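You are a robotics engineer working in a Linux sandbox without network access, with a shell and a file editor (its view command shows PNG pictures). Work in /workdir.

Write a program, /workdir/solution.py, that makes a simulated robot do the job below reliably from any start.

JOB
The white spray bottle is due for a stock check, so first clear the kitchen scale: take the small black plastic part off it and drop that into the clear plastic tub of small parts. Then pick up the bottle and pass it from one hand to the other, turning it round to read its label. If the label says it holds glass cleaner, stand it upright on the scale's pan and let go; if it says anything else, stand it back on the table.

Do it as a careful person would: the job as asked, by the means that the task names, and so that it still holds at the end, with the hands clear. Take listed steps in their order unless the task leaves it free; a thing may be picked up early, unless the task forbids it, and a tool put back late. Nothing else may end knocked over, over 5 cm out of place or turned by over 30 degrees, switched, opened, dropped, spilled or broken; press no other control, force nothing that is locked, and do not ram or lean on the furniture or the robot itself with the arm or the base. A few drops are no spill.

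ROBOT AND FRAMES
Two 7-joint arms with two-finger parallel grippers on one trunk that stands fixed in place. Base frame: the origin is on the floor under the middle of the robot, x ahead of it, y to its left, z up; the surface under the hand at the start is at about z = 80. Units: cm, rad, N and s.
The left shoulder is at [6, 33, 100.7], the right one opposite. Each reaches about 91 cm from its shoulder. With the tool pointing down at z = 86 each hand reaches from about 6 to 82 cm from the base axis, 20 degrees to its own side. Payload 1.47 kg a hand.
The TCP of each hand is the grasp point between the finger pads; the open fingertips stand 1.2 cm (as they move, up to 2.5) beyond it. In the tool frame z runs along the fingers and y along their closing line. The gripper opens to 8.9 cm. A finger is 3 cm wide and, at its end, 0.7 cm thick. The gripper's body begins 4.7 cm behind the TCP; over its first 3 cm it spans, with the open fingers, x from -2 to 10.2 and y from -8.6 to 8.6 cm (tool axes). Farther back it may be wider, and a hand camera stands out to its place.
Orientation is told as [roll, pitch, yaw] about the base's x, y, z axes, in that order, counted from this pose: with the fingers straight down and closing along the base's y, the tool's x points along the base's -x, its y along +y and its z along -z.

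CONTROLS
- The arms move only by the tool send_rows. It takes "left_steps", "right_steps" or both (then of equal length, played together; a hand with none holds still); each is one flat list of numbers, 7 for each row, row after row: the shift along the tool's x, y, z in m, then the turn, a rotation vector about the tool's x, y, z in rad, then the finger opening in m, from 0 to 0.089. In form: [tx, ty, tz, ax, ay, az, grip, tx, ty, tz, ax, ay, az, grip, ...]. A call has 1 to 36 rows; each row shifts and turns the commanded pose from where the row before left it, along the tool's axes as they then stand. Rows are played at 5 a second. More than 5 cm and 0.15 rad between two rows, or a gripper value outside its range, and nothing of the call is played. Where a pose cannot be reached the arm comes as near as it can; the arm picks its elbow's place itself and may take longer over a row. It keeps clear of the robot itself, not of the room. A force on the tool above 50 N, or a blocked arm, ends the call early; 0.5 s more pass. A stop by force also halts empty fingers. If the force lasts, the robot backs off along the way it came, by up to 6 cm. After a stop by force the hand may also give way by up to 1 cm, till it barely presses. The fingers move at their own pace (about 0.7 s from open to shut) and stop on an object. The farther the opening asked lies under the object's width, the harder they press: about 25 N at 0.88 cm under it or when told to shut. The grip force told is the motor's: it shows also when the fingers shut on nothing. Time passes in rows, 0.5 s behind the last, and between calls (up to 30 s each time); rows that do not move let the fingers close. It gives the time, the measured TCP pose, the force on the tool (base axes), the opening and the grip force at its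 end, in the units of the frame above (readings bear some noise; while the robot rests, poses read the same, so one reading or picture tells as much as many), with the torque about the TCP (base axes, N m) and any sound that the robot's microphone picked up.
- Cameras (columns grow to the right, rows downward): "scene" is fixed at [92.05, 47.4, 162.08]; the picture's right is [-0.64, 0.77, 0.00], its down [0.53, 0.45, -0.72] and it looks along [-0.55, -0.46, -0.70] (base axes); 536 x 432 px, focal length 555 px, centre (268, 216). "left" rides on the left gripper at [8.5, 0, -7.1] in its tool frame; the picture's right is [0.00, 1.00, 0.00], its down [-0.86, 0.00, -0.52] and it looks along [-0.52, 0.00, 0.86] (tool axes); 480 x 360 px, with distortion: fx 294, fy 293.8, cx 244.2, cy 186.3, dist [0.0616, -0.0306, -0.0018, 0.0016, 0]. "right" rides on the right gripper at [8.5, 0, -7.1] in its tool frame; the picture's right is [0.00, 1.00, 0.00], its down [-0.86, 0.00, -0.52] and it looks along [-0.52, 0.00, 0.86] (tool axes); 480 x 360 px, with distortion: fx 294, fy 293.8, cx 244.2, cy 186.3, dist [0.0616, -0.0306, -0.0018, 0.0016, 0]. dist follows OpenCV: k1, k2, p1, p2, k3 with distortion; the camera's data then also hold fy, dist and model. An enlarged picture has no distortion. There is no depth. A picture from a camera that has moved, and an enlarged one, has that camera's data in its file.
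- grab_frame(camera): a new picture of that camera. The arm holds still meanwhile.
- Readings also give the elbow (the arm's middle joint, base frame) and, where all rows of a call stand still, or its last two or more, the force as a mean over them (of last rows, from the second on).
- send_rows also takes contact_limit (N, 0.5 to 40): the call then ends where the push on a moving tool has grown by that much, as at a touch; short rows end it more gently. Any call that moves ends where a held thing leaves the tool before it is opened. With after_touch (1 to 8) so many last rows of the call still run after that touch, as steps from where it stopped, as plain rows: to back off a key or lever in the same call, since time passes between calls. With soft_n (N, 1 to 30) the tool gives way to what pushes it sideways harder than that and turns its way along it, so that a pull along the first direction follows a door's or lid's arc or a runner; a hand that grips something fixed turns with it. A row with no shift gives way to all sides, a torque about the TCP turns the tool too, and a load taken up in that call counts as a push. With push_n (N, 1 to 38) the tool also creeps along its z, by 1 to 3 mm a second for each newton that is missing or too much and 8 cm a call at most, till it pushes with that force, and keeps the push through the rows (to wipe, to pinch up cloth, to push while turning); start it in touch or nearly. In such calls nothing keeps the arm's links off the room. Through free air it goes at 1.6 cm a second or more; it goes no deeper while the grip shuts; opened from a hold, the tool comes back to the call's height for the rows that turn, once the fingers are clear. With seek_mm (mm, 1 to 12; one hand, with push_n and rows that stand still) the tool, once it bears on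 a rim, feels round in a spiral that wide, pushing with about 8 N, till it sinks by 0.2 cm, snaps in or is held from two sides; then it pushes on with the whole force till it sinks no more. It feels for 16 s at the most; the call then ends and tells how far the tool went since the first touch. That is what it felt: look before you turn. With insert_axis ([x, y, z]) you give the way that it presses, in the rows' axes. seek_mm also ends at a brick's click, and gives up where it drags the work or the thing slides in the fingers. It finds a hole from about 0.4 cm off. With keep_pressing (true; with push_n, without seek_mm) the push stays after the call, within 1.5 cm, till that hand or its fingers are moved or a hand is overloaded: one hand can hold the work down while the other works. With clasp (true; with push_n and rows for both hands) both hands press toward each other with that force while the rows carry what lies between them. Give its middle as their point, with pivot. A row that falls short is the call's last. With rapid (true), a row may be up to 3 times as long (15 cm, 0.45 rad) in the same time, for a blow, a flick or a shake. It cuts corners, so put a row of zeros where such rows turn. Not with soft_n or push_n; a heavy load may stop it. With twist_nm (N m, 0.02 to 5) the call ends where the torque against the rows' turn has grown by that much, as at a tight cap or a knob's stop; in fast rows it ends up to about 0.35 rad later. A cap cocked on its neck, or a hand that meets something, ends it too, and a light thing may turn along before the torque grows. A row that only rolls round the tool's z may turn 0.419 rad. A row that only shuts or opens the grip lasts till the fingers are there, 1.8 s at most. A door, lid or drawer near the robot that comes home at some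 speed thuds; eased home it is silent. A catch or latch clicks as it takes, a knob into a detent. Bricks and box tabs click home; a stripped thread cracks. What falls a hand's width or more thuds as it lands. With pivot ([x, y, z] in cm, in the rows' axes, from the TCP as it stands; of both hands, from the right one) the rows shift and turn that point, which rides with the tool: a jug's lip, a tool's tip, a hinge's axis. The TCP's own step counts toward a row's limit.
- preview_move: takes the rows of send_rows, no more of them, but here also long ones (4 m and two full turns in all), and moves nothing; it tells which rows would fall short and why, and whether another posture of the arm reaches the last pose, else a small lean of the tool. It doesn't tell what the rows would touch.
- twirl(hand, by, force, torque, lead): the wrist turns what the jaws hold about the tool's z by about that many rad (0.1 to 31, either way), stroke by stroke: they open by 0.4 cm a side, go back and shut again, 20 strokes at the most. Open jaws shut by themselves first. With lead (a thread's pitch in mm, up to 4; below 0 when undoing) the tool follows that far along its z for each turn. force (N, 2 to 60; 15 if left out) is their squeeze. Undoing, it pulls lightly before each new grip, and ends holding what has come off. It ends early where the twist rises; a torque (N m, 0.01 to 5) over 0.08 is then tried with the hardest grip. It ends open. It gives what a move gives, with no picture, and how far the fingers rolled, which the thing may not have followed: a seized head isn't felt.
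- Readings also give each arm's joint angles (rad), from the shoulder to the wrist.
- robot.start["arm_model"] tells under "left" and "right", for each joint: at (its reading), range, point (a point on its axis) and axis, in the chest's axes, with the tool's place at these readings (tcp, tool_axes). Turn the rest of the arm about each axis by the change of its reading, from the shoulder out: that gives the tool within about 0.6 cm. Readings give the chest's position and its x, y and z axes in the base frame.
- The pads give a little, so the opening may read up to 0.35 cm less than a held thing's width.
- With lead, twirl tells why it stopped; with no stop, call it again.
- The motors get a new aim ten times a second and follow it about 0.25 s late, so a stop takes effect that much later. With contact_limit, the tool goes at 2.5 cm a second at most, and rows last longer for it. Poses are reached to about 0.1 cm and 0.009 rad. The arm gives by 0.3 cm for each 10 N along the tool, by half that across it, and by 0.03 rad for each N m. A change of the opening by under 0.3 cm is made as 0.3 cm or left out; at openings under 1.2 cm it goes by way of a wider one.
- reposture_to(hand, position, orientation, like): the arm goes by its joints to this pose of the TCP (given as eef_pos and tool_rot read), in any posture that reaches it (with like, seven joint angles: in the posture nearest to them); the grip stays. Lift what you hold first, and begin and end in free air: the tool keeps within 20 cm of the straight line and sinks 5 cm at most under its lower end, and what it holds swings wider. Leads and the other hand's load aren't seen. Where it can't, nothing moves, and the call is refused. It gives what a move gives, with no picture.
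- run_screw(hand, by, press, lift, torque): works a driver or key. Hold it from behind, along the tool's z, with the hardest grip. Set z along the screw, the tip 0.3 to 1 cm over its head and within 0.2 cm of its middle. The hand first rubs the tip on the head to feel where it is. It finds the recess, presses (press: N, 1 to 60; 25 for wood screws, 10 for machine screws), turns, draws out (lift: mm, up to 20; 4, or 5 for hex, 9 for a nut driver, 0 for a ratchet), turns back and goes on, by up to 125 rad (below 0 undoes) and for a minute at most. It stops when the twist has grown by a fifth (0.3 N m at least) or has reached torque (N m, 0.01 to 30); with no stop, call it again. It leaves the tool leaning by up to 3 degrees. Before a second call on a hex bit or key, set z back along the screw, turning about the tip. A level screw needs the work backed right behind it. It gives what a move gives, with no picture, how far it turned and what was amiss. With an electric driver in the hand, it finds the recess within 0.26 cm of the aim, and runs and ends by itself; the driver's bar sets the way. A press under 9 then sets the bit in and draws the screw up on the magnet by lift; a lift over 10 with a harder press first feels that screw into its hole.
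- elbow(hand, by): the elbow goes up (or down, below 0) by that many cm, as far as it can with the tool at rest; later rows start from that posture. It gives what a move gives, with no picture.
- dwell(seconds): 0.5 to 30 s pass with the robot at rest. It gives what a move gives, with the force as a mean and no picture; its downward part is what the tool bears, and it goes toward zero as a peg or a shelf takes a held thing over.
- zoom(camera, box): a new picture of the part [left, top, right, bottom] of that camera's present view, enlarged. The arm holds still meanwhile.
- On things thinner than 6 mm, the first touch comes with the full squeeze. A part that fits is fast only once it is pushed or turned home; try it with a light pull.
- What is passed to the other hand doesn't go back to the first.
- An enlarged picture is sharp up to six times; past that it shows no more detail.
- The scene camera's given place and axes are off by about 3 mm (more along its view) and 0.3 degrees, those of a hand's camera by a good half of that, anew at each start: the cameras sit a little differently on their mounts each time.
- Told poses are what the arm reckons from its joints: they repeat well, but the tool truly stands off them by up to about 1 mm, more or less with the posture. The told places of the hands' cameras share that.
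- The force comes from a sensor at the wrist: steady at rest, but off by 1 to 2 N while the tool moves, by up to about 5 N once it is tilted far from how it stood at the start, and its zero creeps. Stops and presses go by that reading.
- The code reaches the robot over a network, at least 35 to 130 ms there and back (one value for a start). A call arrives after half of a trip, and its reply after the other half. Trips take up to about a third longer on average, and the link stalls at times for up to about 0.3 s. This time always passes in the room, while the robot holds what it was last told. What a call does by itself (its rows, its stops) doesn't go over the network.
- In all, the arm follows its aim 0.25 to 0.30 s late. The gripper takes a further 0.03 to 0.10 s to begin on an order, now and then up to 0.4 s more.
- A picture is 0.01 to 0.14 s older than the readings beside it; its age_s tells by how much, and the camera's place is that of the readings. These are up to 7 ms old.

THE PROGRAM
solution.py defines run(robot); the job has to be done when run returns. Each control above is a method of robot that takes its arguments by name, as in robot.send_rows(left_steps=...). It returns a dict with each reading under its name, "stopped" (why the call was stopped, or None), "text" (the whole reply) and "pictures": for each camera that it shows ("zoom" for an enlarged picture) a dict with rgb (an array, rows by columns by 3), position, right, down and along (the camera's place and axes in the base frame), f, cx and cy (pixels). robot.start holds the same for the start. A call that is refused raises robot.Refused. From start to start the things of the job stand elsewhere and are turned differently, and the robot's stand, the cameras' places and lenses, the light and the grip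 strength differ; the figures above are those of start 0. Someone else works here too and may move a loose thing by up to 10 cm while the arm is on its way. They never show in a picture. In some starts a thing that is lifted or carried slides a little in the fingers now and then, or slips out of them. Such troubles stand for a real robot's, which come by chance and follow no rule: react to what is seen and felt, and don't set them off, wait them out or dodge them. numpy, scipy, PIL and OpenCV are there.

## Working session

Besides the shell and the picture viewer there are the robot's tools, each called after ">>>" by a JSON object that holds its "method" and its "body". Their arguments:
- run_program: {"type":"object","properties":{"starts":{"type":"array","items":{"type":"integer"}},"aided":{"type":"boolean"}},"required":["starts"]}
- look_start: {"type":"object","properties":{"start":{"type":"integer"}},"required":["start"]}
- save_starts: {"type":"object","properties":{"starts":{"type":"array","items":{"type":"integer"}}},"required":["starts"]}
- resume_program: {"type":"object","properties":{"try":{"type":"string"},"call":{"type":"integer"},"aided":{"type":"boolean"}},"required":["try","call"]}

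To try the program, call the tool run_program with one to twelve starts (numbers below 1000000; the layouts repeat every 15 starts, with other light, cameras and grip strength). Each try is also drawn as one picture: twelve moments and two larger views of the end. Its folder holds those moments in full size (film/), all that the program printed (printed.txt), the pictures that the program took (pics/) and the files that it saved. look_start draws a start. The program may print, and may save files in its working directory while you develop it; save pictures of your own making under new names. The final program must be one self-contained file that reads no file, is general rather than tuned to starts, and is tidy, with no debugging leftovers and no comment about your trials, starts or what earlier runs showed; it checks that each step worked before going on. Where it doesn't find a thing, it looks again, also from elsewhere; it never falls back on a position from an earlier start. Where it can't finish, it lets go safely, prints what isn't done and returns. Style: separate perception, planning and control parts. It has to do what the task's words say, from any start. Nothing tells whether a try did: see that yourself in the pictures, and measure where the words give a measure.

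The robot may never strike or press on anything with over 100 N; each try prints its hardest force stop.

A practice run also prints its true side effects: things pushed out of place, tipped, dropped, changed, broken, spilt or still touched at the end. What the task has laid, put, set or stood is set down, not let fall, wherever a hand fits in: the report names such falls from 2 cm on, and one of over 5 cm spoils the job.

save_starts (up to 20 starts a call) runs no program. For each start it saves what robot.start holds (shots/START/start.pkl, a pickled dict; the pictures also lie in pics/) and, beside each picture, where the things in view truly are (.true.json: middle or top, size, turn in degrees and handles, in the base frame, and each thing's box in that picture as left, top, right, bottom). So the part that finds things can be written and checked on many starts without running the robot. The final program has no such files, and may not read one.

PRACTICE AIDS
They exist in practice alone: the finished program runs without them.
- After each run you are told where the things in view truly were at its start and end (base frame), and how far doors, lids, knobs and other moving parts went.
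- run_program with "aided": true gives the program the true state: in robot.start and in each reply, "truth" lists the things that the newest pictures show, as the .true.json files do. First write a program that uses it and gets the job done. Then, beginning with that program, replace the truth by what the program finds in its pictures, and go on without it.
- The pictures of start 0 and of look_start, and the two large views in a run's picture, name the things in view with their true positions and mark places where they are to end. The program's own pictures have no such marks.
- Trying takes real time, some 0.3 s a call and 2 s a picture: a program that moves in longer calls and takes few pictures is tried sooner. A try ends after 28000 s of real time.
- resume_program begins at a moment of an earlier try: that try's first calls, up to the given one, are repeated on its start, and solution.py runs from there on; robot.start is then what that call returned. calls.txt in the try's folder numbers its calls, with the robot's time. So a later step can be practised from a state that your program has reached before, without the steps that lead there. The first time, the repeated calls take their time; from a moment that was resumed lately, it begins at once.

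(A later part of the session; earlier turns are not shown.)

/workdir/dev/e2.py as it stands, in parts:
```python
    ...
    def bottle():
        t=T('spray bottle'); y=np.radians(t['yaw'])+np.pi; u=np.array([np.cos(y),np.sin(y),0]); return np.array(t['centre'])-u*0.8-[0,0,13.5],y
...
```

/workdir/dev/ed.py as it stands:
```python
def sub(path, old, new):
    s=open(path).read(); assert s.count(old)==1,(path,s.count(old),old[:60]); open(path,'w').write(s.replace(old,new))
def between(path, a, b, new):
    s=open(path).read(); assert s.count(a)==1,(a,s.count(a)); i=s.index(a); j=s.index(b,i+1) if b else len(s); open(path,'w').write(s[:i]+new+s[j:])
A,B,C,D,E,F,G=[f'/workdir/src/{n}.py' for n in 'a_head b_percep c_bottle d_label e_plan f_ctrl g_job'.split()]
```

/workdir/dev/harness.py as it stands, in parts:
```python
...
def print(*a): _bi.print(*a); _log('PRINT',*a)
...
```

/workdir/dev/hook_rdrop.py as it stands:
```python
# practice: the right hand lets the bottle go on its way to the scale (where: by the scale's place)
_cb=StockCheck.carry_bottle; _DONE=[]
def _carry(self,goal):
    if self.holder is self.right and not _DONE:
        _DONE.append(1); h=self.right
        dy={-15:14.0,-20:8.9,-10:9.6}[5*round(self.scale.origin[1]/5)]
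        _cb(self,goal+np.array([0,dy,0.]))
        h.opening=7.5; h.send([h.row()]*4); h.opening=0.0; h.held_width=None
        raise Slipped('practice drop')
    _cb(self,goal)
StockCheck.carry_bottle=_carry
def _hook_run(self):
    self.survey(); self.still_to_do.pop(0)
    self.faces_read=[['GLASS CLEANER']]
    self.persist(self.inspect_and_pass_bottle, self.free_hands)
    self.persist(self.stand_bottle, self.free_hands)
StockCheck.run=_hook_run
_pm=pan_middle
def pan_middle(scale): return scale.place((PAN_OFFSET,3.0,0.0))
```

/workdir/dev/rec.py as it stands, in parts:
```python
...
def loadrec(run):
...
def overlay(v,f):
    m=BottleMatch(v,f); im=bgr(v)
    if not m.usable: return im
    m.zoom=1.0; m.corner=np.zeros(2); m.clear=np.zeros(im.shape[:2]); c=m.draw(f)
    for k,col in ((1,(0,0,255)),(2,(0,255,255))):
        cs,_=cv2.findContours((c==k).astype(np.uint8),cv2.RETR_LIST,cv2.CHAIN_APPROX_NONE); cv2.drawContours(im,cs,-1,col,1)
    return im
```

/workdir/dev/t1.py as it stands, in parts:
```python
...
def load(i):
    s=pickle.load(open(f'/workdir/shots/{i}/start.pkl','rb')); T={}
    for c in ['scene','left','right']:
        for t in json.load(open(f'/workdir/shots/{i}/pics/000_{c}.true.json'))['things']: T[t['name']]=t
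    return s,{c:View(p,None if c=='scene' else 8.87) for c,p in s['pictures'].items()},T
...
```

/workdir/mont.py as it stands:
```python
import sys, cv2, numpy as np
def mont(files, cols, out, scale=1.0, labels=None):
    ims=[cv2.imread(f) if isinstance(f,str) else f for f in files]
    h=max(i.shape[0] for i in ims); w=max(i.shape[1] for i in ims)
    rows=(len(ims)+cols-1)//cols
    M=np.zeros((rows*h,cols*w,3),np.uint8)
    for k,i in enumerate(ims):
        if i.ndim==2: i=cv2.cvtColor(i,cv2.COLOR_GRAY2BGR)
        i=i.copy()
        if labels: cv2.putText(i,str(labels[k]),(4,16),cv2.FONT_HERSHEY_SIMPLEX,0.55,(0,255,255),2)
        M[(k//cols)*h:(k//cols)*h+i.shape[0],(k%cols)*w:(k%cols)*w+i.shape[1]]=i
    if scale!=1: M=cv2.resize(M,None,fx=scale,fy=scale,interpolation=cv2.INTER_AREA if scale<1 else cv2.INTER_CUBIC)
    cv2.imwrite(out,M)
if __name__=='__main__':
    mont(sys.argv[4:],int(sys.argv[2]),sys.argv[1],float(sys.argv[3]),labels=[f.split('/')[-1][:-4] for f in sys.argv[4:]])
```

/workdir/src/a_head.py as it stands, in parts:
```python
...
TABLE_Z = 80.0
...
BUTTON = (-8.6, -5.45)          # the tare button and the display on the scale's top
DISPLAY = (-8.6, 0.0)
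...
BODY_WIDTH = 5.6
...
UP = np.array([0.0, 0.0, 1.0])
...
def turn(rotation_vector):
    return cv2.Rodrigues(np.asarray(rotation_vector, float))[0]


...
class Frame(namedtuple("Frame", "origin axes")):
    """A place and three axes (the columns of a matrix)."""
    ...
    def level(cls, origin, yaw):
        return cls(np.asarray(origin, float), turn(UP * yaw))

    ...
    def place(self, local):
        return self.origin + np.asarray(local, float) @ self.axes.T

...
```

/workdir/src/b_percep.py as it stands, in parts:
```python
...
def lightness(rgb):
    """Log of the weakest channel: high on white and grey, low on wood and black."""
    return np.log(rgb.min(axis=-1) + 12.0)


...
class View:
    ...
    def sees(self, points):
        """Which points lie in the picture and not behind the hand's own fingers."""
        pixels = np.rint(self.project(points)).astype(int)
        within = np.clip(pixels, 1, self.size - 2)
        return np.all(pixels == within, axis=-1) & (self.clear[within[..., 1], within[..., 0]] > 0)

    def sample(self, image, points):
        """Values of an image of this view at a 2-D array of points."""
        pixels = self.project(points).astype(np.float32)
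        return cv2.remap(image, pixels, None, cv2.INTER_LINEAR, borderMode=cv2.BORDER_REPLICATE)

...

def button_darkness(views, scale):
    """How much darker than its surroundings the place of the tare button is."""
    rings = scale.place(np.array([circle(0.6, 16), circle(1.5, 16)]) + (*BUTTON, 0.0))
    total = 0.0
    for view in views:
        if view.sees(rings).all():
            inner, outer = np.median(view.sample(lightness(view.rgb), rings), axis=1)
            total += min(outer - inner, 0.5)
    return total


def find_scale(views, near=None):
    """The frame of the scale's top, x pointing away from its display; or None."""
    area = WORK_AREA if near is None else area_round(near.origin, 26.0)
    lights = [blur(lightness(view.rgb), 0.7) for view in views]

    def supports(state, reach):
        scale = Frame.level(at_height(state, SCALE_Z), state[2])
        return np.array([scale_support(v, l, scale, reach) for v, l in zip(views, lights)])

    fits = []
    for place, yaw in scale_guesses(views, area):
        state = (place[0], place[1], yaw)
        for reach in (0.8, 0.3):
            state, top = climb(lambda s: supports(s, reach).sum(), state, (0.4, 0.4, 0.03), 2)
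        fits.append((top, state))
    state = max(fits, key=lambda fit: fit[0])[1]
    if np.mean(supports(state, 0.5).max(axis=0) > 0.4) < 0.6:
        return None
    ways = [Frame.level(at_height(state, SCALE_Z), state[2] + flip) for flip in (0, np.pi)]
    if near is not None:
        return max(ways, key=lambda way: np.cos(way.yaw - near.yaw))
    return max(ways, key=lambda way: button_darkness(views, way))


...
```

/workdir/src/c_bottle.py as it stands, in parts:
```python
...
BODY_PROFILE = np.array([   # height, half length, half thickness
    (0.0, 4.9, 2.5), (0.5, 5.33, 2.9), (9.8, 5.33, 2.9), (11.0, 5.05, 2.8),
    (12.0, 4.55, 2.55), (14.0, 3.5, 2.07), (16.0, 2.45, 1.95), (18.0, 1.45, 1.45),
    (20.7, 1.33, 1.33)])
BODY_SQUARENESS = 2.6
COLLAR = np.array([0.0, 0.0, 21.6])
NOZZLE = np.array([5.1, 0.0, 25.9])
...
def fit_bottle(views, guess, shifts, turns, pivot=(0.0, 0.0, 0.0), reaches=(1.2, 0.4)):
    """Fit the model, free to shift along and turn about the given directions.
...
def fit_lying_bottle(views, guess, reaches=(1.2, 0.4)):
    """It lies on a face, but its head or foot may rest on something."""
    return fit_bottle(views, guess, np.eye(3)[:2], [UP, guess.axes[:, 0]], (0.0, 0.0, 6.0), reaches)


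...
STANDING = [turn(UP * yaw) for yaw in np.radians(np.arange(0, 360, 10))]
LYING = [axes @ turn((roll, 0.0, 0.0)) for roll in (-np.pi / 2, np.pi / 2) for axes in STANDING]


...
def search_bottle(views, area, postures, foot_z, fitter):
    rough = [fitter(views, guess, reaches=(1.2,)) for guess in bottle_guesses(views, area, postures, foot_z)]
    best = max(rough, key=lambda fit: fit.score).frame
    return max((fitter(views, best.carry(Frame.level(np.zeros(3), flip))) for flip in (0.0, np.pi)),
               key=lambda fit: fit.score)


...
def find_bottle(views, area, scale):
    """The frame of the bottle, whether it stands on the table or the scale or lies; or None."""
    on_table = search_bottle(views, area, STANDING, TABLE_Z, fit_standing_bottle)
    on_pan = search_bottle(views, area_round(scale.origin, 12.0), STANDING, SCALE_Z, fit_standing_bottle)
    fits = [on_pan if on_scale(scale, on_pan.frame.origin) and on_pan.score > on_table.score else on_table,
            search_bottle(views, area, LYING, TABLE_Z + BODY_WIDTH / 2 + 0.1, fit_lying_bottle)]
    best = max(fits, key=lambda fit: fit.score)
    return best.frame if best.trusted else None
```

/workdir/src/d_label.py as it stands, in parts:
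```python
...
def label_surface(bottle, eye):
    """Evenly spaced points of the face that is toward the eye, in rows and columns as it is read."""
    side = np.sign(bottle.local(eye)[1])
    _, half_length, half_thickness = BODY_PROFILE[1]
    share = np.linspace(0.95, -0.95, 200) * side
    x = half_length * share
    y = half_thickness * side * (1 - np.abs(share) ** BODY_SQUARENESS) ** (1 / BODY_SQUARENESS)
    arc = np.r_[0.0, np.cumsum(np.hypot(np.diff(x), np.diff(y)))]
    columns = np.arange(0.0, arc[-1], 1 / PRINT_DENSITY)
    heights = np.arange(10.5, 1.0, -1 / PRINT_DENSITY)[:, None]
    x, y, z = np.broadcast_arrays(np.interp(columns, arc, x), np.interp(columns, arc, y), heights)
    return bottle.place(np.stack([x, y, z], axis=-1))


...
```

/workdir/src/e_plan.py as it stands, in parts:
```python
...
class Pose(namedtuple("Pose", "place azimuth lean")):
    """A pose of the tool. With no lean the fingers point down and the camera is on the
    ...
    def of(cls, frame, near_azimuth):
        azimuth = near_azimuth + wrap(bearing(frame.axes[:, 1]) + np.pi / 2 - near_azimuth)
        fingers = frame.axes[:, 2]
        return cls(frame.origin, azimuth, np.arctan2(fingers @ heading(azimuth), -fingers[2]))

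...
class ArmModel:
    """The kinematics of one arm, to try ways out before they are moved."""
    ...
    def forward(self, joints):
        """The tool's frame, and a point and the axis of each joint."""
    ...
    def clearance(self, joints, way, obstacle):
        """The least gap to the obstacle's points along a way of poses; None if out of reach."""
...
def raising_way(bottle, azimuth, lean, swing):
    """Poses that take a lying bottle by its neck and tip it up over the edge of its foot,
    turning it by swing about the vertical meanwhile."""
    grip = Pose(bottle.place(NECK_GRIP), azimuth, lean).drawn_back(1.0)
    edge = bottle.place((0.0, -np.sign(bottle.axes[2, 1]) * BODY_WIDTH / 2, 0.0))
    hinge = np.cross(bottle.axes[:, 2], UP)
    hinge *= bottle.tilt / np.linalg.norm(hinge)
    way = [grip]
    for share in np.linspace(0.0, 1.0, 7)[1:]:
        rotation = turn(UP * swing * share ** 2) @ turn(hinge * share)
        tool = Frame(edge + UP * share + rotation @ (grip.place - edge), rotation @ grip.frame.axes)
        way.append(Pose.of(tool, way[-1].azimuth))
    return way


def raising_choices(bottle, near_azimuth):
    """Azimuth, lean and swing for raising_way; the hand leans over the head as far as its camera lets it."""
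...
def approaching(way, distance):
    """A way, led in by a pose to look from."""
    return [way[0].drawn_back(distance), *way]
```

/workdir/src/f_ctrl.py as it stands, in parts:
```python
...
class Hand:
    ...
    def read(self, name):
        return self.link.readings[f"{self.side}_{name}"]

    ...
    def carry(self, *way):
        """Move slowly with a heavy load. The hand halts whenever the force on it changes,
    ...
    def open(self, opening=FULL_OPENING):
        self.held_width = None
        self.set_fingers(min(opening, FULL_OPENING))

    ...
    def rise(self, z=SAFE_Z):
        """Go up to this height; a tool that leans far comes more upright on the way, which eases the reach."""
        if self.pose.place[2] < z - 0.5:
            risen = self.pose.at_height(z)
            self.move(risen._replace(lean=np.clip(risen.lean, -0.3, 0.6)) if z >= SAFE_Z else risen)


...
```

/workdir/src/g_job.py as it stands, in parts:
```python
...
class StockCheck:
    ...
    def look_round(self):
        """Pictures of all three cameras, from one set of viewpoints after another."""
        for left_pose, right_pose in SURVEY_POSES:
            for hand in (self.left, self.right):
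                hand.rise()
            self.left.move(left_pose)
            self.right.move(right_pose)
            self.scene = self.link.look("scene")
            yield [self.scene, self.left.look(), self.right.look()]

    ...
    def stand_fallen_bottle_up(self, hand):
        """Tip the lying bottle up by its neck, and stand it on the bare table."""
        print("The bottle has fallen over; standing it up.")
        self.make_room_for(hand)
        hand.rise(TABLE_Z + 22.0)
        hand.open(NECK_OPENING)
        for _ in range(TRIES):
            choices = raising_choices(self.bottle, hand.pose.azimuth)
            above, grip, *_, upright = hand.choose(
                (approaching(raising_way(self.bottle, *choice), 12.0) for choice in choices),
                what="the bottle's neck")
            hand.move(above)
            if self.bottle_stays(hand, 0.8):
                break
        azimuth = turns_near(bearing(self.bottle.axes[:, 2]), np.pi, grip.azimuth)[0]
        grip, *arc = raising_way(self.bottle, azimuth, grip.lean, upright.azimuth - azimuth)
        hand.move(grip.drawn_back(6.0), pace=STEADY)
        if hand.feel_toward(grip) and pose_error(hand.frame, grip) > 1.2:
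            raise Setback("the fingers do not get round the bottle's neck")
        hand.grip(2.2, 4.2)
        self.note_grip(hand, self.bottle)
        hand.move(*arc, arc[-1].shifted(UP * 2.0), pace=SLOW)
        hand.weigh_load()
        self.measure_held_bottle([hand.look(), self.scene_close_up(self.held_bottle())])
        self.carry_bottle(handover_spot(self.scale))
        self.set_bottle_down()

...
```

View /workdir/view/a.png

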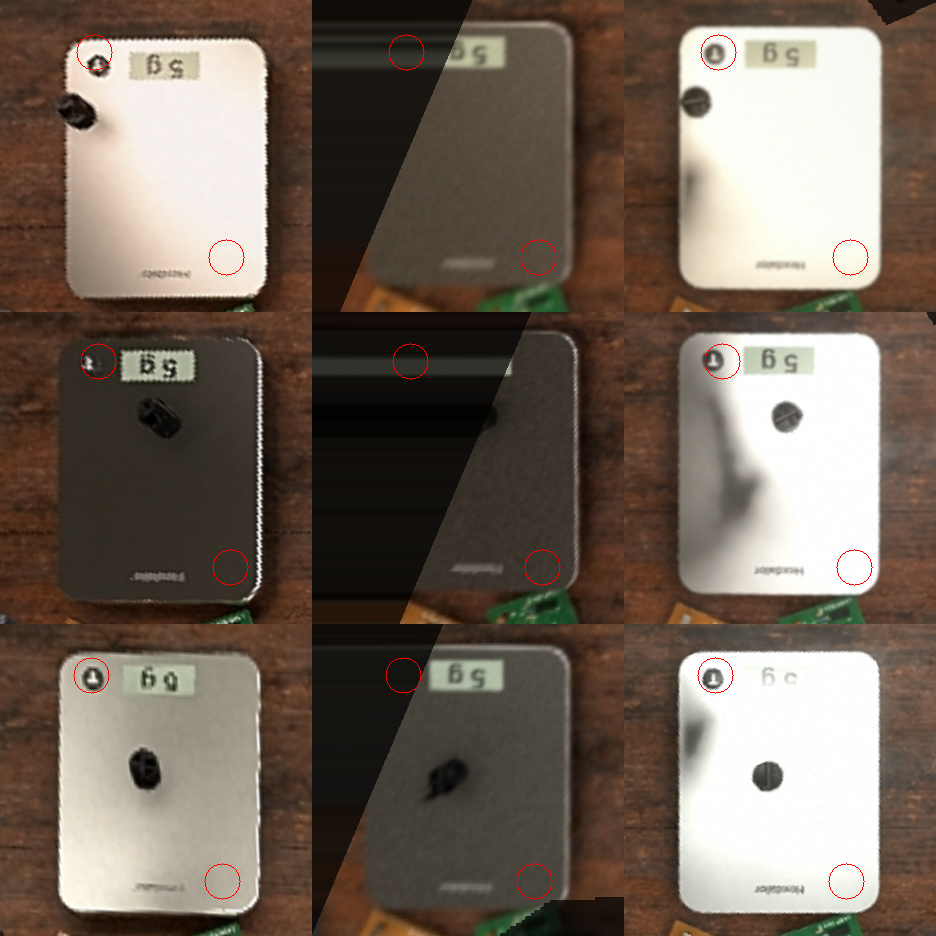

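```bash
cd /workdir && python - <<'E'
exec(open('dev/ed.py').read())
between(B,'def button_darkness(views, scale):','def find_scale(','''def panel_detail(views, scale):
    """How much detail shows where the tare button and the display should be."""
    span = np.arange(-1.2, 1.3, 0.2)
    patch = np.stack([*np.meshgrid(span, span), np.zeros((len(span), len(span)))], axis=-1)
    total = 0.0
    for view, spot in itertools.product(views, (BUTTON, DISPLAY)):
        points = scale.place(patch + (*spot, 0.0))
        if view.sees(points).all():
            dark, light = np.percentile(view.sample(lightness(view.rgb), points), (10, 90))
            total += min(light - dark, 0.8)
    return total


''')
sub(B,'button_darkness(views, way)','panel_detail(views, way)')
E
cat > /tmp/t.py <<'E'
exec(open('/workdir/dev/rec.py').read())
import os
def per(views,sc):
    a,b=sc,sc.carry(Frame.level(np.zeros(3),np.pi))
    if np.cos(a.yaw)<0: a,b=b,a
    return [round(float(panel_detail([v],a)),2) for v in views],[round(float(panel_detail([v],b)),2) for v in views]
for run in sorted(os.listdir('runs')):
    if not os.path.exists(f'runs/{run}/rec.pkl') or int(run[:3])<9: continue
    try: V,R=loadrec(run)
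    except Exception as e: continue
    n,a,k,t=[r for r in R if r[0]=='find_scale'][0]
    views=a[0]; sc=find_scale(views)
    p,q=per(views,sc); print(run,p,q,round(sum(p)-sum(q),2))
E
python /tmp/t.py
```

```text
009_start2 [1.09, 0.78, 1.26] [0.31, 0.66, 0.35] 1.81
010_start0 [1.55, 0.0, 1.22] [0.37, 0.58, 0.29] 1.53
010_start1 [1.28, 0.8, 1.5] [0.27, 1.3, 0.48] 1.53
010_start10 [1.42, 0.0, 1.2] [0.59, 0.84, 0.26] 0.93
010_start3 [1.6, 0.8, 0.8] [0.01, 0.42, 0.2] 2.57
010_start4 [1.59, 0.0, 1.17] [0.17, 0.51, 0.2] 1.88
010_start5 [1.28, 0.47, 1.08] [0.39, 0.49, 0.48] 1.47
010_start6 [1.28, 0.0, 1.23] [0.18, 0.48, 0.33] 1.52
010_start7 [1.47, 0.0, 1.6] [0.52, 0.54, 0.29] 1.72
010_start8 [1.08, 0.61, 0.85] [0.41, 0.54, 0.38] 1.21
010_start9 [1.6, 0.0, 1.28] [0.17, 0.65, 0.29] 1.77
011_start0 [1.55, 0.0, 1.24] [0.37, 0.6, 0.28] 1.54
011_start11 [1.6, 0.0, 1.46] [0.04, 0.5, 0.34] 2.18
011_start12 [1.33, 0.0, 1.22] [0.37, 0.3, 0.32] 1.56
011_start13 [1.6, 0.73, 1.6] [0.2, 0.5, 0.51] 2.72
011_start14 [1.46, 0.63, 1.42] [0.36, 0.53, 0.53] 2.09
011_start4 [1.59, 0.0, 1.14] [0.17, 0.52, 0.17] 1.87
011_start7 [1.47, 0.0, 1.6] [0.51, 0.54, 0.3] 1.72
011_start8 [1.08, 0.65, 0.87] [0.41, 0.57, 0.4] 1.22
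011_start9 [1.6, 0.0, 1.29] [0.17, 0.72, 0.3] 1.7
012_start0 [1.15, 0.0, 0.59] [0.1, 0.0, 0.51] 1.13
013_start60 [1.3, 0.0, 1.53] [0.32, 0.47, 0.47] 1.57
013_start61 [1.6, 0.51, 1.32] [0.1, 1.09, 0.42] 1.82
013_start62 [1.44, 0.0, 1.49] [0.32, 1.07, 0.48] 1.06
013_start63 [1.57, 0.54, 0.8] [0.2, 0.44, 0.21] 2.06
013_start64 [1.43, 0.0, 1.53] [0.12, 0.45, 0.44] 1.95
013_start65 [1.18, 0.8, 0.99] [0.37, 0.63, 0.5] 1.47
014_start11 [1.6, 0.0, 1.47] [0.04, 0.48, 0.36] 2.19
014_start2 [1.09, 0.8, 1.26] [0.3, 0.69, 0.33] 1.83
015_start2 [1.09, 0.0, 1.31] [0.29, 0.59, 0.36] 1.16
016_start11 [1.6, 0.0, 1.47] [0.04, 0.45, 0.34] 2.24
016_start17 [1.48, 0.78, 1.32] [0.8, 0.86, 0.41] 1.51
017_start0 [1.55, 0.0, 1.26] [0.37, 0.58, 0.29] 1.57
017_start1 [1.29, 0.8, 1.44] [0.26, 1.3, 0.49] 1.48
017_start9 [1.6, 0.0, 1.29] [0.16, 0.65, 0.29] 1.79
018_start12 [1.33, 0.0, 1.25] [0.37, 0.35, 0.3] 1.56
018_start6 [1.28, 0.0, 1.24] [0.18, 0.47, 0.33] 1.54
018_start8 [1.08, 0.67, 0.86] [0.41, 0.6, 0.4] 1.2
019_start5 [1.25, 0.56, 1.05] [0.4, 0.48, 0.5] 1.48
019_start6 [1.22, 0.57, 1.2] [0.16, 0.48, 0.32] 2.03
020_start66 [1.6, 0.44, 1.28] [0.32, 0.49, 0.41] 2.1
020_start67 [0.69, 0.0, 1.49] [0.25, 0.65, 0.11] 1.17
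020_start68 [1.6, 0.52, 0.96] [0.4, 0.51, 0.49] 1.68
020_start69 [1.1, 0.0, 1.49] [0.29, 0.66, 0.36] 1.28
020_start70 [1.38, 0.0, 1.28] [0.83, 0.78, 0.29] 0.76
020_start71 [1.6, 0.0, 1.46] [0.07, 0.77, 0.36] 1.86
020_start72 [1.28, 0.0, 1.34] [0.24, 0.27, 0.44] 1.67
020_start73 [1.57, 0.63, 1.17] [0.27, 0.52, 0.24] 2.34
020_start74 [1.6, 0.8, 1.33] [0.22, 0.53, 0.37] 2.61
020_start75 [1.6, 0.0, 1.1] [0.31, 0.57, 0.36] 1.46
```

```bash
cd /workdir && python - <<'E'
exec(open('dev/ed.py').read())
between(B,'def panel_detail(views, scale):','def find_scale(','''def panel_detail(views, scale):
    """How much more detail shows where the tare button and the display should be than at the far end."""
    span = np.arange(-1.2, 1.3, 0.2)
    patch = np.array([(x, y, 0.0) for x in span for y in span])
    total = 0.0
    for view, spot in itertools.product(views, (BUTTON, DISPLAY)):
        ends = scale.place([sign * (patch + (*spot, 0.0)) for sign in (1, -1)])
        if view.sees(ends).all():
            dark, light = np.percentile(view.sample(lightness(view.rgb), ends), (10, 90), axis=1)
            near, far = np.minimum(light - dark, 0.8)
            total += near - far
    return total


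''')
E
sed -i 's/p,q=per(views,sc); print.*/p,q=per(views,sc); print(run[-7:],p,round(sum(p),2),end="; ")/' /tmp/t.py; python /tmp/t.py; grep -n "find_scale None" -B2 runs/020_start67/log.txt | cut -c1-150 | head -20
```

```text
_start2 [0.79, 0.33, 0.91] 2.03; _start0 [1.18, 0.0, 0.93] 2.11; _start1 [1.01, 0.3, 1.01] 2.32; start10 [0.83, 0.0, 0.94] 1.77; _start3 [1.59, 0.42, 0.8] 2.81; _start4 [1.42, 0.0, 0.97] 2.39; _start5 [0.89, 0.03, 0.6] 1.52; _start6 [1.1, 0.0, 0.9] 2.0; _start7 [0.95, 0.0, 1.31] 2.26; _start8 [0.67, 0.1, 0.47] 1.24; _start9 [1.43, 0.0, 0.98] 2.41; _start0 [1.18, 0.0, 0.96] 2.14; start11 [1.56, 0.0, 1.12] 2.68; start12 [0.96, 0.0, 0.91] 1.87; start13 [1.4, 0.3, 1.09] 2.79; start14 [1.1, 0.14, 0.89] 2.13; _start4 [1.41, 0.0, 0.96] 2.37; _start7 [0.96, 0.0, 1.3] 2.26; _start8 [0.67, 0.11, 0.48] 1.26; _start9 [1.43, 0.0, 0.98] 2.41; _start0 [1.05, 0.0, 0.09] 1.14; start60 [0.98, 0.0, 1.07] 2.05; start61 [1.5, 0.22, 0.89] 2.61; start62 [1.11, 0.0, 1.01] 2.12; start63 [1.37, 0.15, 0.79] 2.31; start64 [1.31, 0.0, 1.08] 2.39; start65 [0.81, 0.2, 0.5] 1.51; start11 [1.56, 0.0, 1.11] 2.67; _start2 [0.79, 0.33, 0.93] 2.05; _start2 [0.8, 0.0, 0.95] 1.75; start11 [1.56, 0.0, 1.12] 2.68; start17 [0.68, 0.22, 0.91] 1.81; _start0 [1.18, 0.0, 0.97] 2.15; _start1 [1.04, 0.3, 0.94] 2.28; _start9 [1.44, 0.0, 1.0] 2.44; start12 [0.96, 0.0, 0.94] 1.9; _start6 [1.1, 0.0, 0.91] 2.01; _start8 [0.67, 0.1, 0.46] 1.23; _start5 [0.85, 0.13, 0.55] 1.53; _start6 [1.06, 0.17, 0.88] 2.11; start66 [1.28, 0.02, 0.88] 2.18; start67 [0.44, 0.0, 1.38] 1.82; start68 [1.2, 0.07, 0.47] 1.74; start69 [0.81, 0.0, 1.12] 1.93; start70 [0.54, 0.0, 0.99] 1.53; start71 [1.53, 0.0, 1.11] 2.64; start72 [1.05, 0.0, 0.9] 1.95; start73 [1.3, 0.18, 0.93] 2.41; start74 [1.38, 0.32, 0.96] 2.66; start75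 [1.29, 0.0, 0.74] 2.03; 13-9 send r t 19.9 [39.65, -13.99, 92.49] q [ 0.5 -0.2  0.   2.4  0.   1.  -0. ] F [-0.3, 0.0, 0.6] w 5.49 
14-10 grab_frame right view 4 swivel [40.0, -14.1, 82.9] 13.0 0 spray  [34.9, 11.8, 93.5] -84.0 0
15:   find_scale None (2.1s)
--
23-15 send r t 27.2 [39.75, -14.21, 92.46] q [ 0.5 -0.2  0.   2.4  0.   1.  -0. ] F [-0.1, -0.1, 0.3] w 5.49 
24-16 grab_frame right view 6 swivel [48.8, -16.1, 82.9] 16.0 0 spray  [34.9, 11.8, 93.5] -84.0 0
25:   find_scale None (2.4s)
--
27-17 send r t 29.5 [48.45, -16.39, 92.59] q [ 0.4  0.  -0.1  2.2  0.   1.  -0. ] F [-0.2, -0.1, 0.3] w 5.49 
28-18 grab_frame right view 7 swivel [48.8, -16.1, 82.9] 16.0 0 spray  [34.9, 11.8, 93.5] -84.0 0
29:   find_scale None (1.8s)
```

```bash
cd /workdir && python - <<'E'
exec(open('dev/ed.py').read())
sub(C,'''    """It lies on a face, but its head or foot may rest on something."""
    return fit_bottle(views, guess, np.eye(3)[:2], [UP, guess.axes[:, 0]], (0.0, 0.0, 6.0), reaches)
''','''    """It lies on a face or an edge, but its head or foot may rest on something."""
    return fit_bottle(views, guess, np.eye(3)[:2], [UP, np.cross(guess.axes[:, 2], UP)], (0.0, 0.0, 6.0), reaches)
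''')
sub(C,'''LYING = [axes @ turn((roll, 0.0, 0.0)) for roll in (-np.pi / 2, np.pi / 2) for axes in STANDING]
''','''ON_A_FACE, ON_AN_EDGE = ([axes @ turn(hinge * angle) for angle in (-np.pi / 2, np.pi / 2) for axes in STANDING]
                         for hinge in np.eye(3)[:2])
''')
sub(C,'''            search_bottle(views, area, LYING, TABLE_Z + BODY_WIDTH / 2 + 0.1, fit_lying_bottle)]
''','''            search_bottle(views, area, ON_A_FACE, TABLE_Z + BODY_HALF[1], fit_lying_bottle),
            search_bottle(views, area, ON_AN_EDGE, TABLE_Z + BODY_HALF[0], fit_lying_bottle)]
''')
sub(C,'''BODY_SQUARENESS = 2.6
''','''BODY_HALF = BODY_PROFILE[1, 1:]
BODY_SQUARENESS = 2.6
''')
sub(D,'''    _, half_length, half_thickness = BODY_PROFILE[1]
''','''    half_length, half_thickness = BODY_HALF
''')
sub(E,'''    edge = bottle.place((0.0, -np.sign(bottle.axes[2, 1]) * BODY_WIDTH / 2, 0.0))
''','''    edge = bottle.place((*(-np.round(bottle.axes[2, :2]) * BODY_HALF), 0.0))
''')
E
cat > /tmp/t.py <<'E'
exec(open('/workdir/dev/rec.py').read())
ims=[]
for run in ['017_start9','017_start1','016_start11','016_start17','015_start2','017_start0']:
    V,R=loadrec(run)
    for n,a,k,t in [r for r in R if r[0]=='find_bottle'][:3]:
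        views=a[0]; t0=time.time(); f=find_bottle(*a); tb=t['spray bottle']
        print(run,len(views),tb['centre'],tb['tilt'],'->',None if f is None else (f.place((0.22,0,13.5)),np.round(f.axes[2],2)),round(time.time()-t0,1))
        if f is not None and run in('017_start9','017_start1') and len(ims)<6: ims+=[cv2.resize(overlay(v,f),(480,360)) for v in (views[0],views[-1])]
cv2.imwrite('view/a.png',np.vstack([np.hstack(ims[i:i+2]) for i in range(0,len(ims),2)]))
E
python /tmp/t.py
```

```text
017_start9 2 [37.0, 12.1, 93.5] 0 -> (array([36.81, 12.28, 93.5 ]), array([0., 0., 1.])) 6.2
017_start9 2 [48.2, 10.8, 85.3] 89 -> None 6.4
017_start9 3 [48.2, 10.8, 85.3] 89 -> (array([47.93, 11.01, 85.23]), array([-1.  ,  0.  ,  0.02])) 10.7
017_start1 2 [41.6, 10.3, 93.5] 0 -> (array([41.54, 10.18, 93.5 ]), array([0., 0., 1.])) 7.2
017_start1 2 [48.3, 22.8, 85.3] 89 -> (array([48.03, 22.74, 85.29]), array([-1.  , -0.  ,  0.02])) 6.4
017_start1 3 [48.3, 22.8, 85.3] 89 -> (array([48.06, 22.89, 85.11]), array([-1.,  0.,  0.])) 10.1
016_start11 2 [41.6, -5.7, 83.2] 88 -> (array([41.74, -5.74, 82.96]), array([ 0.  , -1.  ,  0.01])) 6.9
016_start11 2 [45.7, 4.7, 93.5] 0 -> (array([45.67,  4.51, 93.5 ]), array([0., 0., 1.])) 5.1
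016_start17 2 [41.5, 25.3, 82.8] 91 -> (array([42.03, 25.29, 82.72]), array([-0.  ,  1.  , -0.02])) 9.4
016_start17 2 [40.5, 24.2, 82.7] 91 -> (array([40.5 , 24.38, 82.66]), array([-0.  ,  1.  , -0.03])) 8.6
016_start17 2 [45.1, 9.4, 93.5] 0 -> (array([45.25,  9.72, 93.5 ]), array([0., 0., 1.])) 6.7
015_start2 2 [41.6, 25.2, 82.7] 91 -> (array([41.44, 25.4 , 82.66]), array([-0.  ,  1.  , -0.03])) 3.7
015_start2 2 [41.1, 25.6, 82.7] 91 -> (array([40.93, 25.62, 82.6 ]), array([-0.  ,  1.  , -0.04])) 3.4
015_start2 2 [40.8, 25.8, 82.7] 91 -> (array([40.53, 25.9 , 82.6 ]), array([ 0.  ,  1.  , -0.04])) 3.1
017_start0 2 [49.8, 29.1, 93.5] 0 -> (array([49.61, 29.27, 93.5 ]), array([0., 0., 1.])) 4.1
017_start0 2 [49.3, 0.4, 93.5] 0 -> (array([49.38,  0.23, 93.5 ]), array([0., 0., 1.])) 4.0
017_start0 2 [49.1, 0.0, 93.5] 0 -> (array([48.91, -0.26, 93.5 ]), array([0., 0., 1.])) 5.4
```

View /workdir/view/a.png

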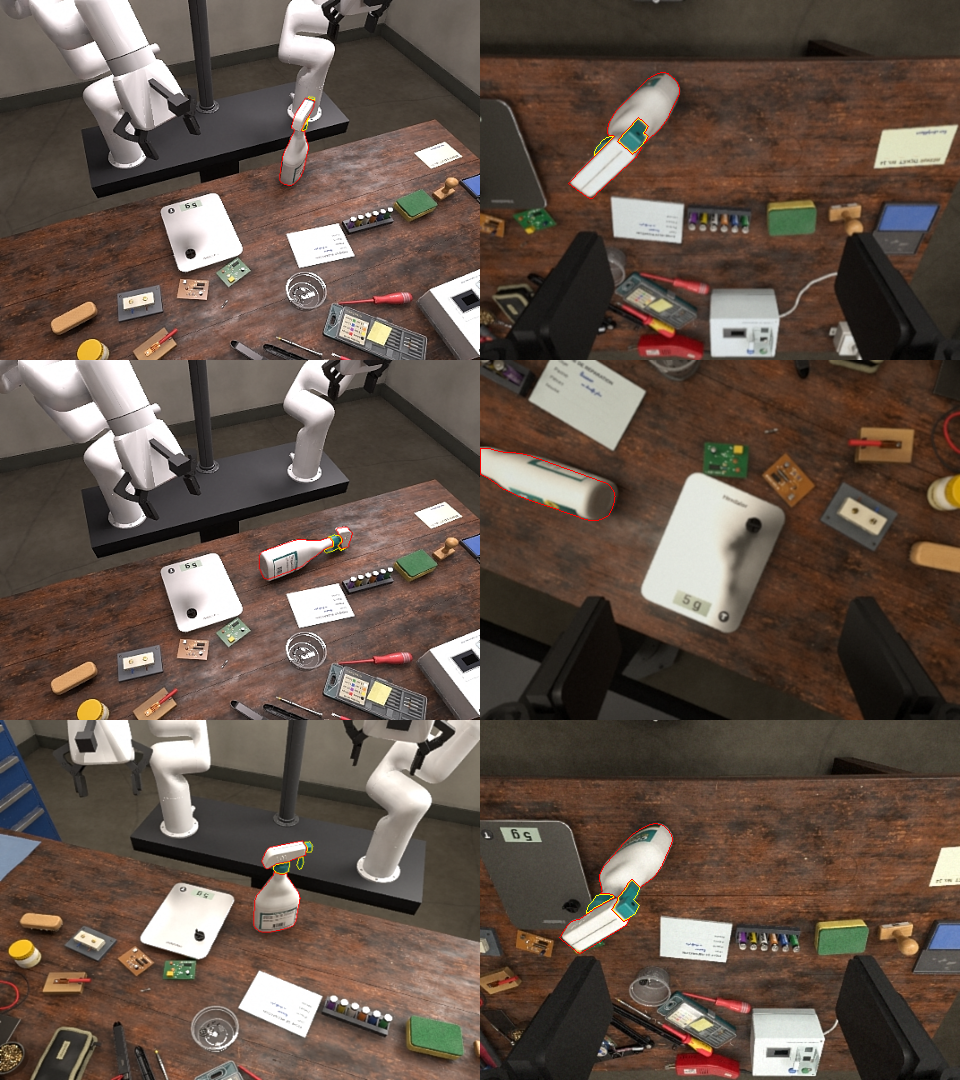

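```bash
cd /workdir && sed -i 's/def _carry(self,goal):/def _carry(self,goal,*more):/' dev/hook_rdrop.py && ./build.sh harness hook_rdrop
```

```text
1997 solution.py
```

>>> {"method": "run_program", "body": {"starts": [9,1], "aided": true}}

```text
start 9: the program ran to its end; ended at 93 s after 46 calls; force stops 0; side effects: spray tipped; spray was dropped, not set down; picture: runs/021_start9/film.png
truly, at the start (base frame, cm): swivel housing middle [54.7, -24.4, 82.9], turned -87.0 degrees; plastic tub middle [74.2, -2.7, 82.4], turned -137.0 degrees; spray bottle middle [37.0, 12.1, 93.5], turned -48.0 degrees; kitchen scale pan top [49.8, -20.0, 81.8], turned -90.0 degrees; spray bottle trigger middle [34.6, 14.8, 102.5], turned to -0.0 degrees (shut 0.0, open 20.0); kitchen scale tare button middle [39.4, -25.5, 81.9], slid to -0.0 (shut 0.0, open 0.2); rechargeable battery middle [60.8, 17.6, 82.8], turned -15.0 degrees; rechargeable battery middle [61.0, 19.8, 82.8], turned -38.0 degrees; rechargeable battery middle [61.1, 21.9, 82.8], turned -61.0 degrees; repair form pad middle [62.9, 7.6, 80.3], turned -97.0 degrees; rechargeable battery middle [61.3, 24.1, 82.8], turned -84.0 degrees; kitchen scale middle [48.0, -20.0, 80.9], turned -90.0 degrees; battery rack middle [61.2, 23.0, 80.8], turned -94.0 degrees; rechargeable battery middle [61.4, 26.2, 82.8], turned -107.0 degrees; rechargeable battery middle [61.6, 28.3, 82.8], turned -130.0 degrees
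truly, at the end (base frame, cm): swivel housing middle [54.7, -23.4, 82.9], turned -90.0 degrees; plastic tub middle [74.2, -2.7, 82.4], turned -137.0 degrees; spray bottle middle [48.4, 11.4, 85.3], turned -165.0 degrees; kitchen scale pan top [49.8, -20.0, 81.8], turned -90.0 degrees; kitchen scale middle [48.0, -20.0, 80.9], turned -90.0 degrees; lamp driver board middle [62.5, -16.0, 80.9], turned -71.0 degrees; radio board middle [63.5, -26.5, 80.9], turned -114.0 degrees; terminal block middle [62.5, -39.0, 81.3], turned -97.0 degrees; stripped cable end middle [73.1, -35.7, 82.0], turned -70.0 degrees; hinge cap middle [74.7, -5.2, 80.9], turned -145.0 degrees; indicator lens middle [72.8, -2.1, 80.6], turned -140.0 degrees; coil spring middle [74.5, -3.7, 80.8], turned 179.0 degrees; repair form pad middle [62.9, 7.6, 80.3], turned -97.0 degrees; cable lug block middle [74.0, -38.0, 81.2], turned -70.0 degrees; cleaning brush middle [61.5, -53.0, 81.7], turned -78.0 degrees; lid middle [71.0, -50.0, 84.7], turned -120.0 degrees
truly, parts that move: spray bottle trigger turns from 0 (shut) to 20 (open) degrees: -0 at the start, -0 to -0 on the way, -0 at the end; kitchen scale tare button slides from 0 (shut) to 2 (open) mm: -0 at the start, -0 to -0 on the way, -0 at the end; slotted terminal screw turns from 0 (shut) to 340 (open) degrees: 0 at the start, 0 to 0 on the way, 0 at the end; cross-head terminal screw turns from 0 (shut) to 340 (open) degrees: 0 at the start, 0 to 0 on the way, 0 at the end
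Setback: practice drop.
The bottle has fallen over; standing it up.
Stopping: the right hand has no clear way to the bottle's neck. Not done: pass the bottle over and read its label; stand the bottle down.

start 1: the program ran to its end; ended at 88 s after 43 calls; force stops 0; side effects: spray tipped; spray was dropped, not set down; picture: runs/021_start1/film.png
truly, at the start (base frame, cm): swivel housing middle [53.0, -5.0, 82.9], turned 84.0 degrees; plastic tub middle [74.2, 7.3, 82.4], turned -137.0 degrees; spray bottle middle [41.6, 10.3, 93.5], turned -57.0 degrees; kitchen scale pan top [49.8, -10.0, 81.8], turned -90.0 degrees; spray bottle trigger middle [39.6, 13.4, 102.5], turned to -0.0 degrees (shut 0.0, open 20.0); kitchen scale tare button middle [39.4, -15.5, 81.9], slid to -0.0 (shut 0.0, open 0.2); kitchen scale middle [48.0, -10.0, 80.9], turned -90.0 degrees; rechargeable battery middle [60.8, 27.6, 82.8], turned -15.0 degrees; rechargeable battery middle [61.0, 29.8, 82.8], turned -38.0 degrees; rechargeable battery middle [61.1, 31.9, 82.8], turned -61.0 degrees; slotted terminal screw middle [62.7, -27.4, 82.8], turned to 0.0 degrees (shut 0.0, open 340.0)
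truly, at the end (base frame, cm): swivel housing middle [53.0, -5.1, 82.9], turned 84.0 degrees; plastic tub middle [74.2, 7.3, 82.4], turned -137.0 degrees; spray bottle middle [56.9, 23.9, 82.8], turned -3.0 degrees; kitchen scale pan top [49.8, -10.0, 81.8], turned -90.0 degrees; kitchen scale middle [48.0, -10.0, 80.9], turned -90.0 degrees; kitchen scale tare button middle [39.4, -15.5, 81.9], slid to -0.0 (shut 0.0, open 0.2); lamp driver board middle [62.5, -6.0, 80.9], turned -71.0 degrees; radio board middle [63.5, -16.5, 80.9], turned -114.0 degrees; terminal block middle [62.5, -29.0, 81.3], turned -97.0 degrees; stripped cable end middle [73.1, -25.7, 82.0], turned -70.0 degrees; hinge cap middle [74.7, 4.8, 80.9], turned -145.0 degrees; coil spring middle [74.6, 6.3, 80.8], turned 179.0 degrees; repair form pad middle [64.4, 17.6, 80.3], turned -99.0 degrees; cable lug block middle [74.0, -28.0, 81.2], turned -70.0 degrees; pouch zip middle [84.2, -13.7, 81.7], slid to 0.0 (shut 0.0, open 11.0); cleaning brush middle [61.5, -43.0, 81.7], turned -78.0 degrees
truly, parts that move: spray bottle trigger turns from 0 (shut) to 20 (open) degrees: -0 at the start, -0 to -0 on the way, -0 at the end; kitchen scale tare button slides from 0 (shut) to 2 (open) mm: -0 at the start, -0 to -0 on the way, -0 at the end; slotted terminal screw turns from 0 (shut) to 340 (open) degrees: 0 at the start, 0 to 0 on the way, 0 at the end; cross-head terminal screw turns from 0 (shut) to 340 (open) degrees: 0 at the start, 0 to 0 on the way, 0 at the end; pouch zip slides from 0 (shut) to 110 (open) mm: 0 at the start, 0 to 0 on the way, 0 at the end
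Setback: practice drop.
The bottle has fallen over; standing it up.
Stopping: the right hand has no clear way to the bottle's neck. Not done: pass the bottle over and read its label; stand the bottle down.
```

```bash
cd /workdir && grep -E 'send|PRINT|find_b' runs/021_start9/log.txt | tail -8 | cut -c1-180; cat > /tmp/t.py <<'E'
exec(open('/workdir/dev/rec.py').read())
st=pickle.load(open('/workdir/shots/9/start.pkl','rb'))
M=ArmModel(st,'right')
V,R=loadrec('021_start9')
n,a,k,t=[r for r in R if r[0]=='find_bottle'][-1]
b=find_bottle(*a); print(b)
import re
l=[l for l in open('runs/021_start9/log.txt') if 'send r' in l][-1]
q=np.array(re.search(r'q \[([^]]*)\]',l).group(1).split(),float)
for name,q0 in (('now',q),('start',np.array(st['right_joint angles']))):
    here=Pose.of(M.forward(q0)[0],np.pi/2 if name=='now' else np.pi); print(here)
    for ch in list(raising_choices(b,here.azimuth))[:16]:
        way=approaching(raising_way(b,*ch),12.0)
        ok=[M.clearance(q0,[here,*way[:k]],None) is not None for k in range(1,len(way)+1)]
        print(name,np.round(ch,2),sum(ok),len(ok))
E
python /tmp/t.py
```

```text
40 send l t 80.9 [29.73, 48.04, 122.12] q [ 1.1 -1.  -0.6  1.7 -0.6  2.2 -2.8] F [0.3, -0.2, 0.4] w 8.43 
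41 send l t 81.9 [29.95, 47.95, 122.0] q [ 1.1 -1.  -0.6  1.7 -0.6  2.2 -2.8] F [0.2, 0.4, 0.1] w 8.43 
   find_bottle [49.17 -2.24 85.09] yaw 97.2 tilt 87.7 (6.9s)
PRINT The bottle has fallen over; standing it up.
44 send l t 89.9 [30.03, 48.0, 122.0] q [ 1.1 -1.  -0.6  1.7 -0.6  2.2 -2.8] F [0.1, 0.2, 0.1] w 8.43 
45 send r t 91.3 [49.76, -19.12, 102.03] q [ 1.6 -1.2 -1.5  2.3  0.3  0.8 -1.7] F [-0.8, 0.6, -1.0] w 8.89 
46 send r t 92.7 [49.76, -19.11, 102.01] q [ 1.6 -1.2 -1.5  2.3  0.3  0.8 -1.7] F [-1.1, 0.6, -0.9] w 5.0 
PRINT Stopping: the right hand has no clear way to the bottle's neck. Not done: pass the bottle over and read its label; stand the bottle down.
Frame(origin=array([49.17, -2.24, 85.09]), axes=array([[-0.01, -1.  , -0.05],
       [ 0.04, -0.05,  1.  ],
       [-1.  ,  0.  ,  0.04]]))
Pose(place=array([ 50.18, -18.37, 102.86]), azimuth=np.float64(1.5524616566113885), lean=np.float64(1.4181701344111848))
now [ 1.63 -0.3   0.  ] 0 8
now [1.63 0.   0.  ] 0 8
now [-1.52  0.6   0.  ] 0 8
now [-1.52  0.3   0.  ] 0 8
now [-1.52  0.    0.  ] 0 8
now [4.77 0.6  0.  ] 0 8
now [4.77 0.3  0.  ] 0 8
now [4.77 0.   0.  ] 0 8
now [ 1.63 -0.3   0.7 ] 0 8
now [1.63 0.   0.7 ] 0 8
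now [-1.52  0.6   0.7 ] 0 8
now [-1.52  0.3   0.7 ] 0 8
now [-1.52  0.    0.7 ] 0 8
now [4.77 0.6  0.7 ] 0 8
now [4.77 0.3  0.7 ] 0 8
now [4.77 0.   0.7 ] 0 8
Pose(place=array([ 30.9 , -24.01, 117.25]), azimuth=np.float64(3.142666217066669), lean=np.float64(0.0017724384289369997))
start [ 1.63 -0.3   0.  ] 0 8
start [1.63 0.   0.  ] 8 8
start [4.77 0.6  0.  ] 0 8
start [4.77 0.3  0.  ] 0 8
start [4.77 0.   0.  ] 0 8
start [-1.52  0.6   0.  ] 0 8
start [-1.52  0.3   0.  ] 0 8
start [-1.52  0.    0.  ] 8 8
start [ 1.63 -0.3   0.7 ] 0 8
start [1.63 0.   0.7 ] 8 8
start [4.77 0.6  0.7 ] 0 8
start [4.77 0.3  0.7 ] 0 8
start [4.77 0.   0.7 ] 0 8
start [-1.52  0.6   0.7 ] 0 8
start [-1.52  0.3   0.7 ] 0 8
start [-1.52  0.    0.7 ] 8 8
```

```bash
cd /workdir && grep -E 'send r' runs/017_start9/log.txt | sed -n '1,2p;$p' | cut -c1-140; grep -E 'send r' runs/017_start9/log.txt | tail -5 | cut -c1-140; cat >> /tmp/t.py <<'E'
print('----')
for l in [l for l in open('runs/017_start9/log.txt') if 'send r' in l][-4:]:
    q0=np.array(re.search(r'q \[([^]]*)\]',l).group(1).split(),float)
    here=Pose.of(M.forward(q0)[0],0.5); print(here)
    for ch in list(raising_choices(b,here.azimuth))[:8]:
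        way=approaching(raising_way(b,*ch),12.0)
        ok=[M.clearance(q0,[here,*way[:k]],None) is not None for k in range(1,len(way)+1)]
        if sum(ok): print(np.round(ch,2),sum(ok),len(ok))
E
python /tmp/t.py | sed -n '/----/,$p'
```

```text
3 send r t 8.2 [47.96, -22.0, 117.96] q [ 0.4 -0.5 -0.1  2.1 -0.   1.1 -0.1] F [0.1, -1.0, -0.3] w 8.89 
9 send r t 19.0 [45.0, -23.14, 98.54] q [ 1.4 -1.4 -1.6  2.4  0.2  0.9 -1.8] F [-0.7, 1.0, -0.8] w 8.89 
54 send r t 112.7 [45.98, -32.02, 117.98] q [ 0.9 -0.9 -0.8  2.2  0.1  1.  -0.9] F [-0.3, -0.4, -0.8] w 8.89 
36 send r t 66.6 [49.63, -18.93, 91.71] q [ 1.7 -1.3 -1.7  2.3  0.2  0.8 -1.9] F [-0.8, 0.8, -0.8] w 8.89 
42 send r t 79.2 [49.65, -18.98, 116.05] q [ 1.5 -0.5 -1.1  1.8  0.1  1.3 -1.2] F [-0.6, -0.2, -0.8] w 8.89 
44 send r t 84.2 [48.07, -22.0, 117.98] q [ 0.8 -0.5 -0.4  2.1 -0.2  1.1  0. ] F [0.3, -1.0, -0.3] w 8.89 
49 send r t 98.4 [62.01, -10.05, 118.03] q [ 0.9 -0.1 -0.5  1.8  0.1  0.7 -0.2] F [0.3, -1.1, -0.3] w 8.89 
54 send r t 112.7 [45.98, -32.02, 117.98] q [ 0.9 -0.9 -0.8  2.2  0.1  1.  -0.9] F [-0.3, -0.4, -0.8] w 8.89 
----
Pose(place=array([ 49.94, -17.2 , 116.54]), azimuth=np.float64(1.5645333254528637), lean=np.float64(0.6047020212388281))
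[1.63 0.   0.  ] 8 8
[-1.52  0.    0.  ] 8 8
Pose(place=array([ 47.56, -20.3 , 114.6 ]), azimuth=np.float64(0.45689784891673924), lean=np.float64(0.4089727984074769))
[1.63 0.   0.  ] 8 8
[-1.52  0.    0.  ] 8 8
Pose(place=array([ 61.  ,  -9.55, 119.95]), azimuth=np.float64(0.536452420574542), lean=np.float64(0.7400448142627375))
[1.63 0.   0.  ] 8 8
[-1.52  0.    0.  ] 8 8
Pose(place=array([ 46.56, -30.49, 119.52]), azimuth=np.float64(1.0040627675375502), lean=np.float64(0.9251064547761586))
[1.63 0.   0.  ] 8 8
[-1.52  0.    0.  ] 8 8
```

```bash
cd /workdir && python - <<'E'
exec(open('dev/ed.py').read())
sub(G,'        hand.rise(TABLE_Z + 22.0)\n','        hand.rise()\n')
E
./build.sh harness hook_rdrop
```

```text
1997 solution.py
```

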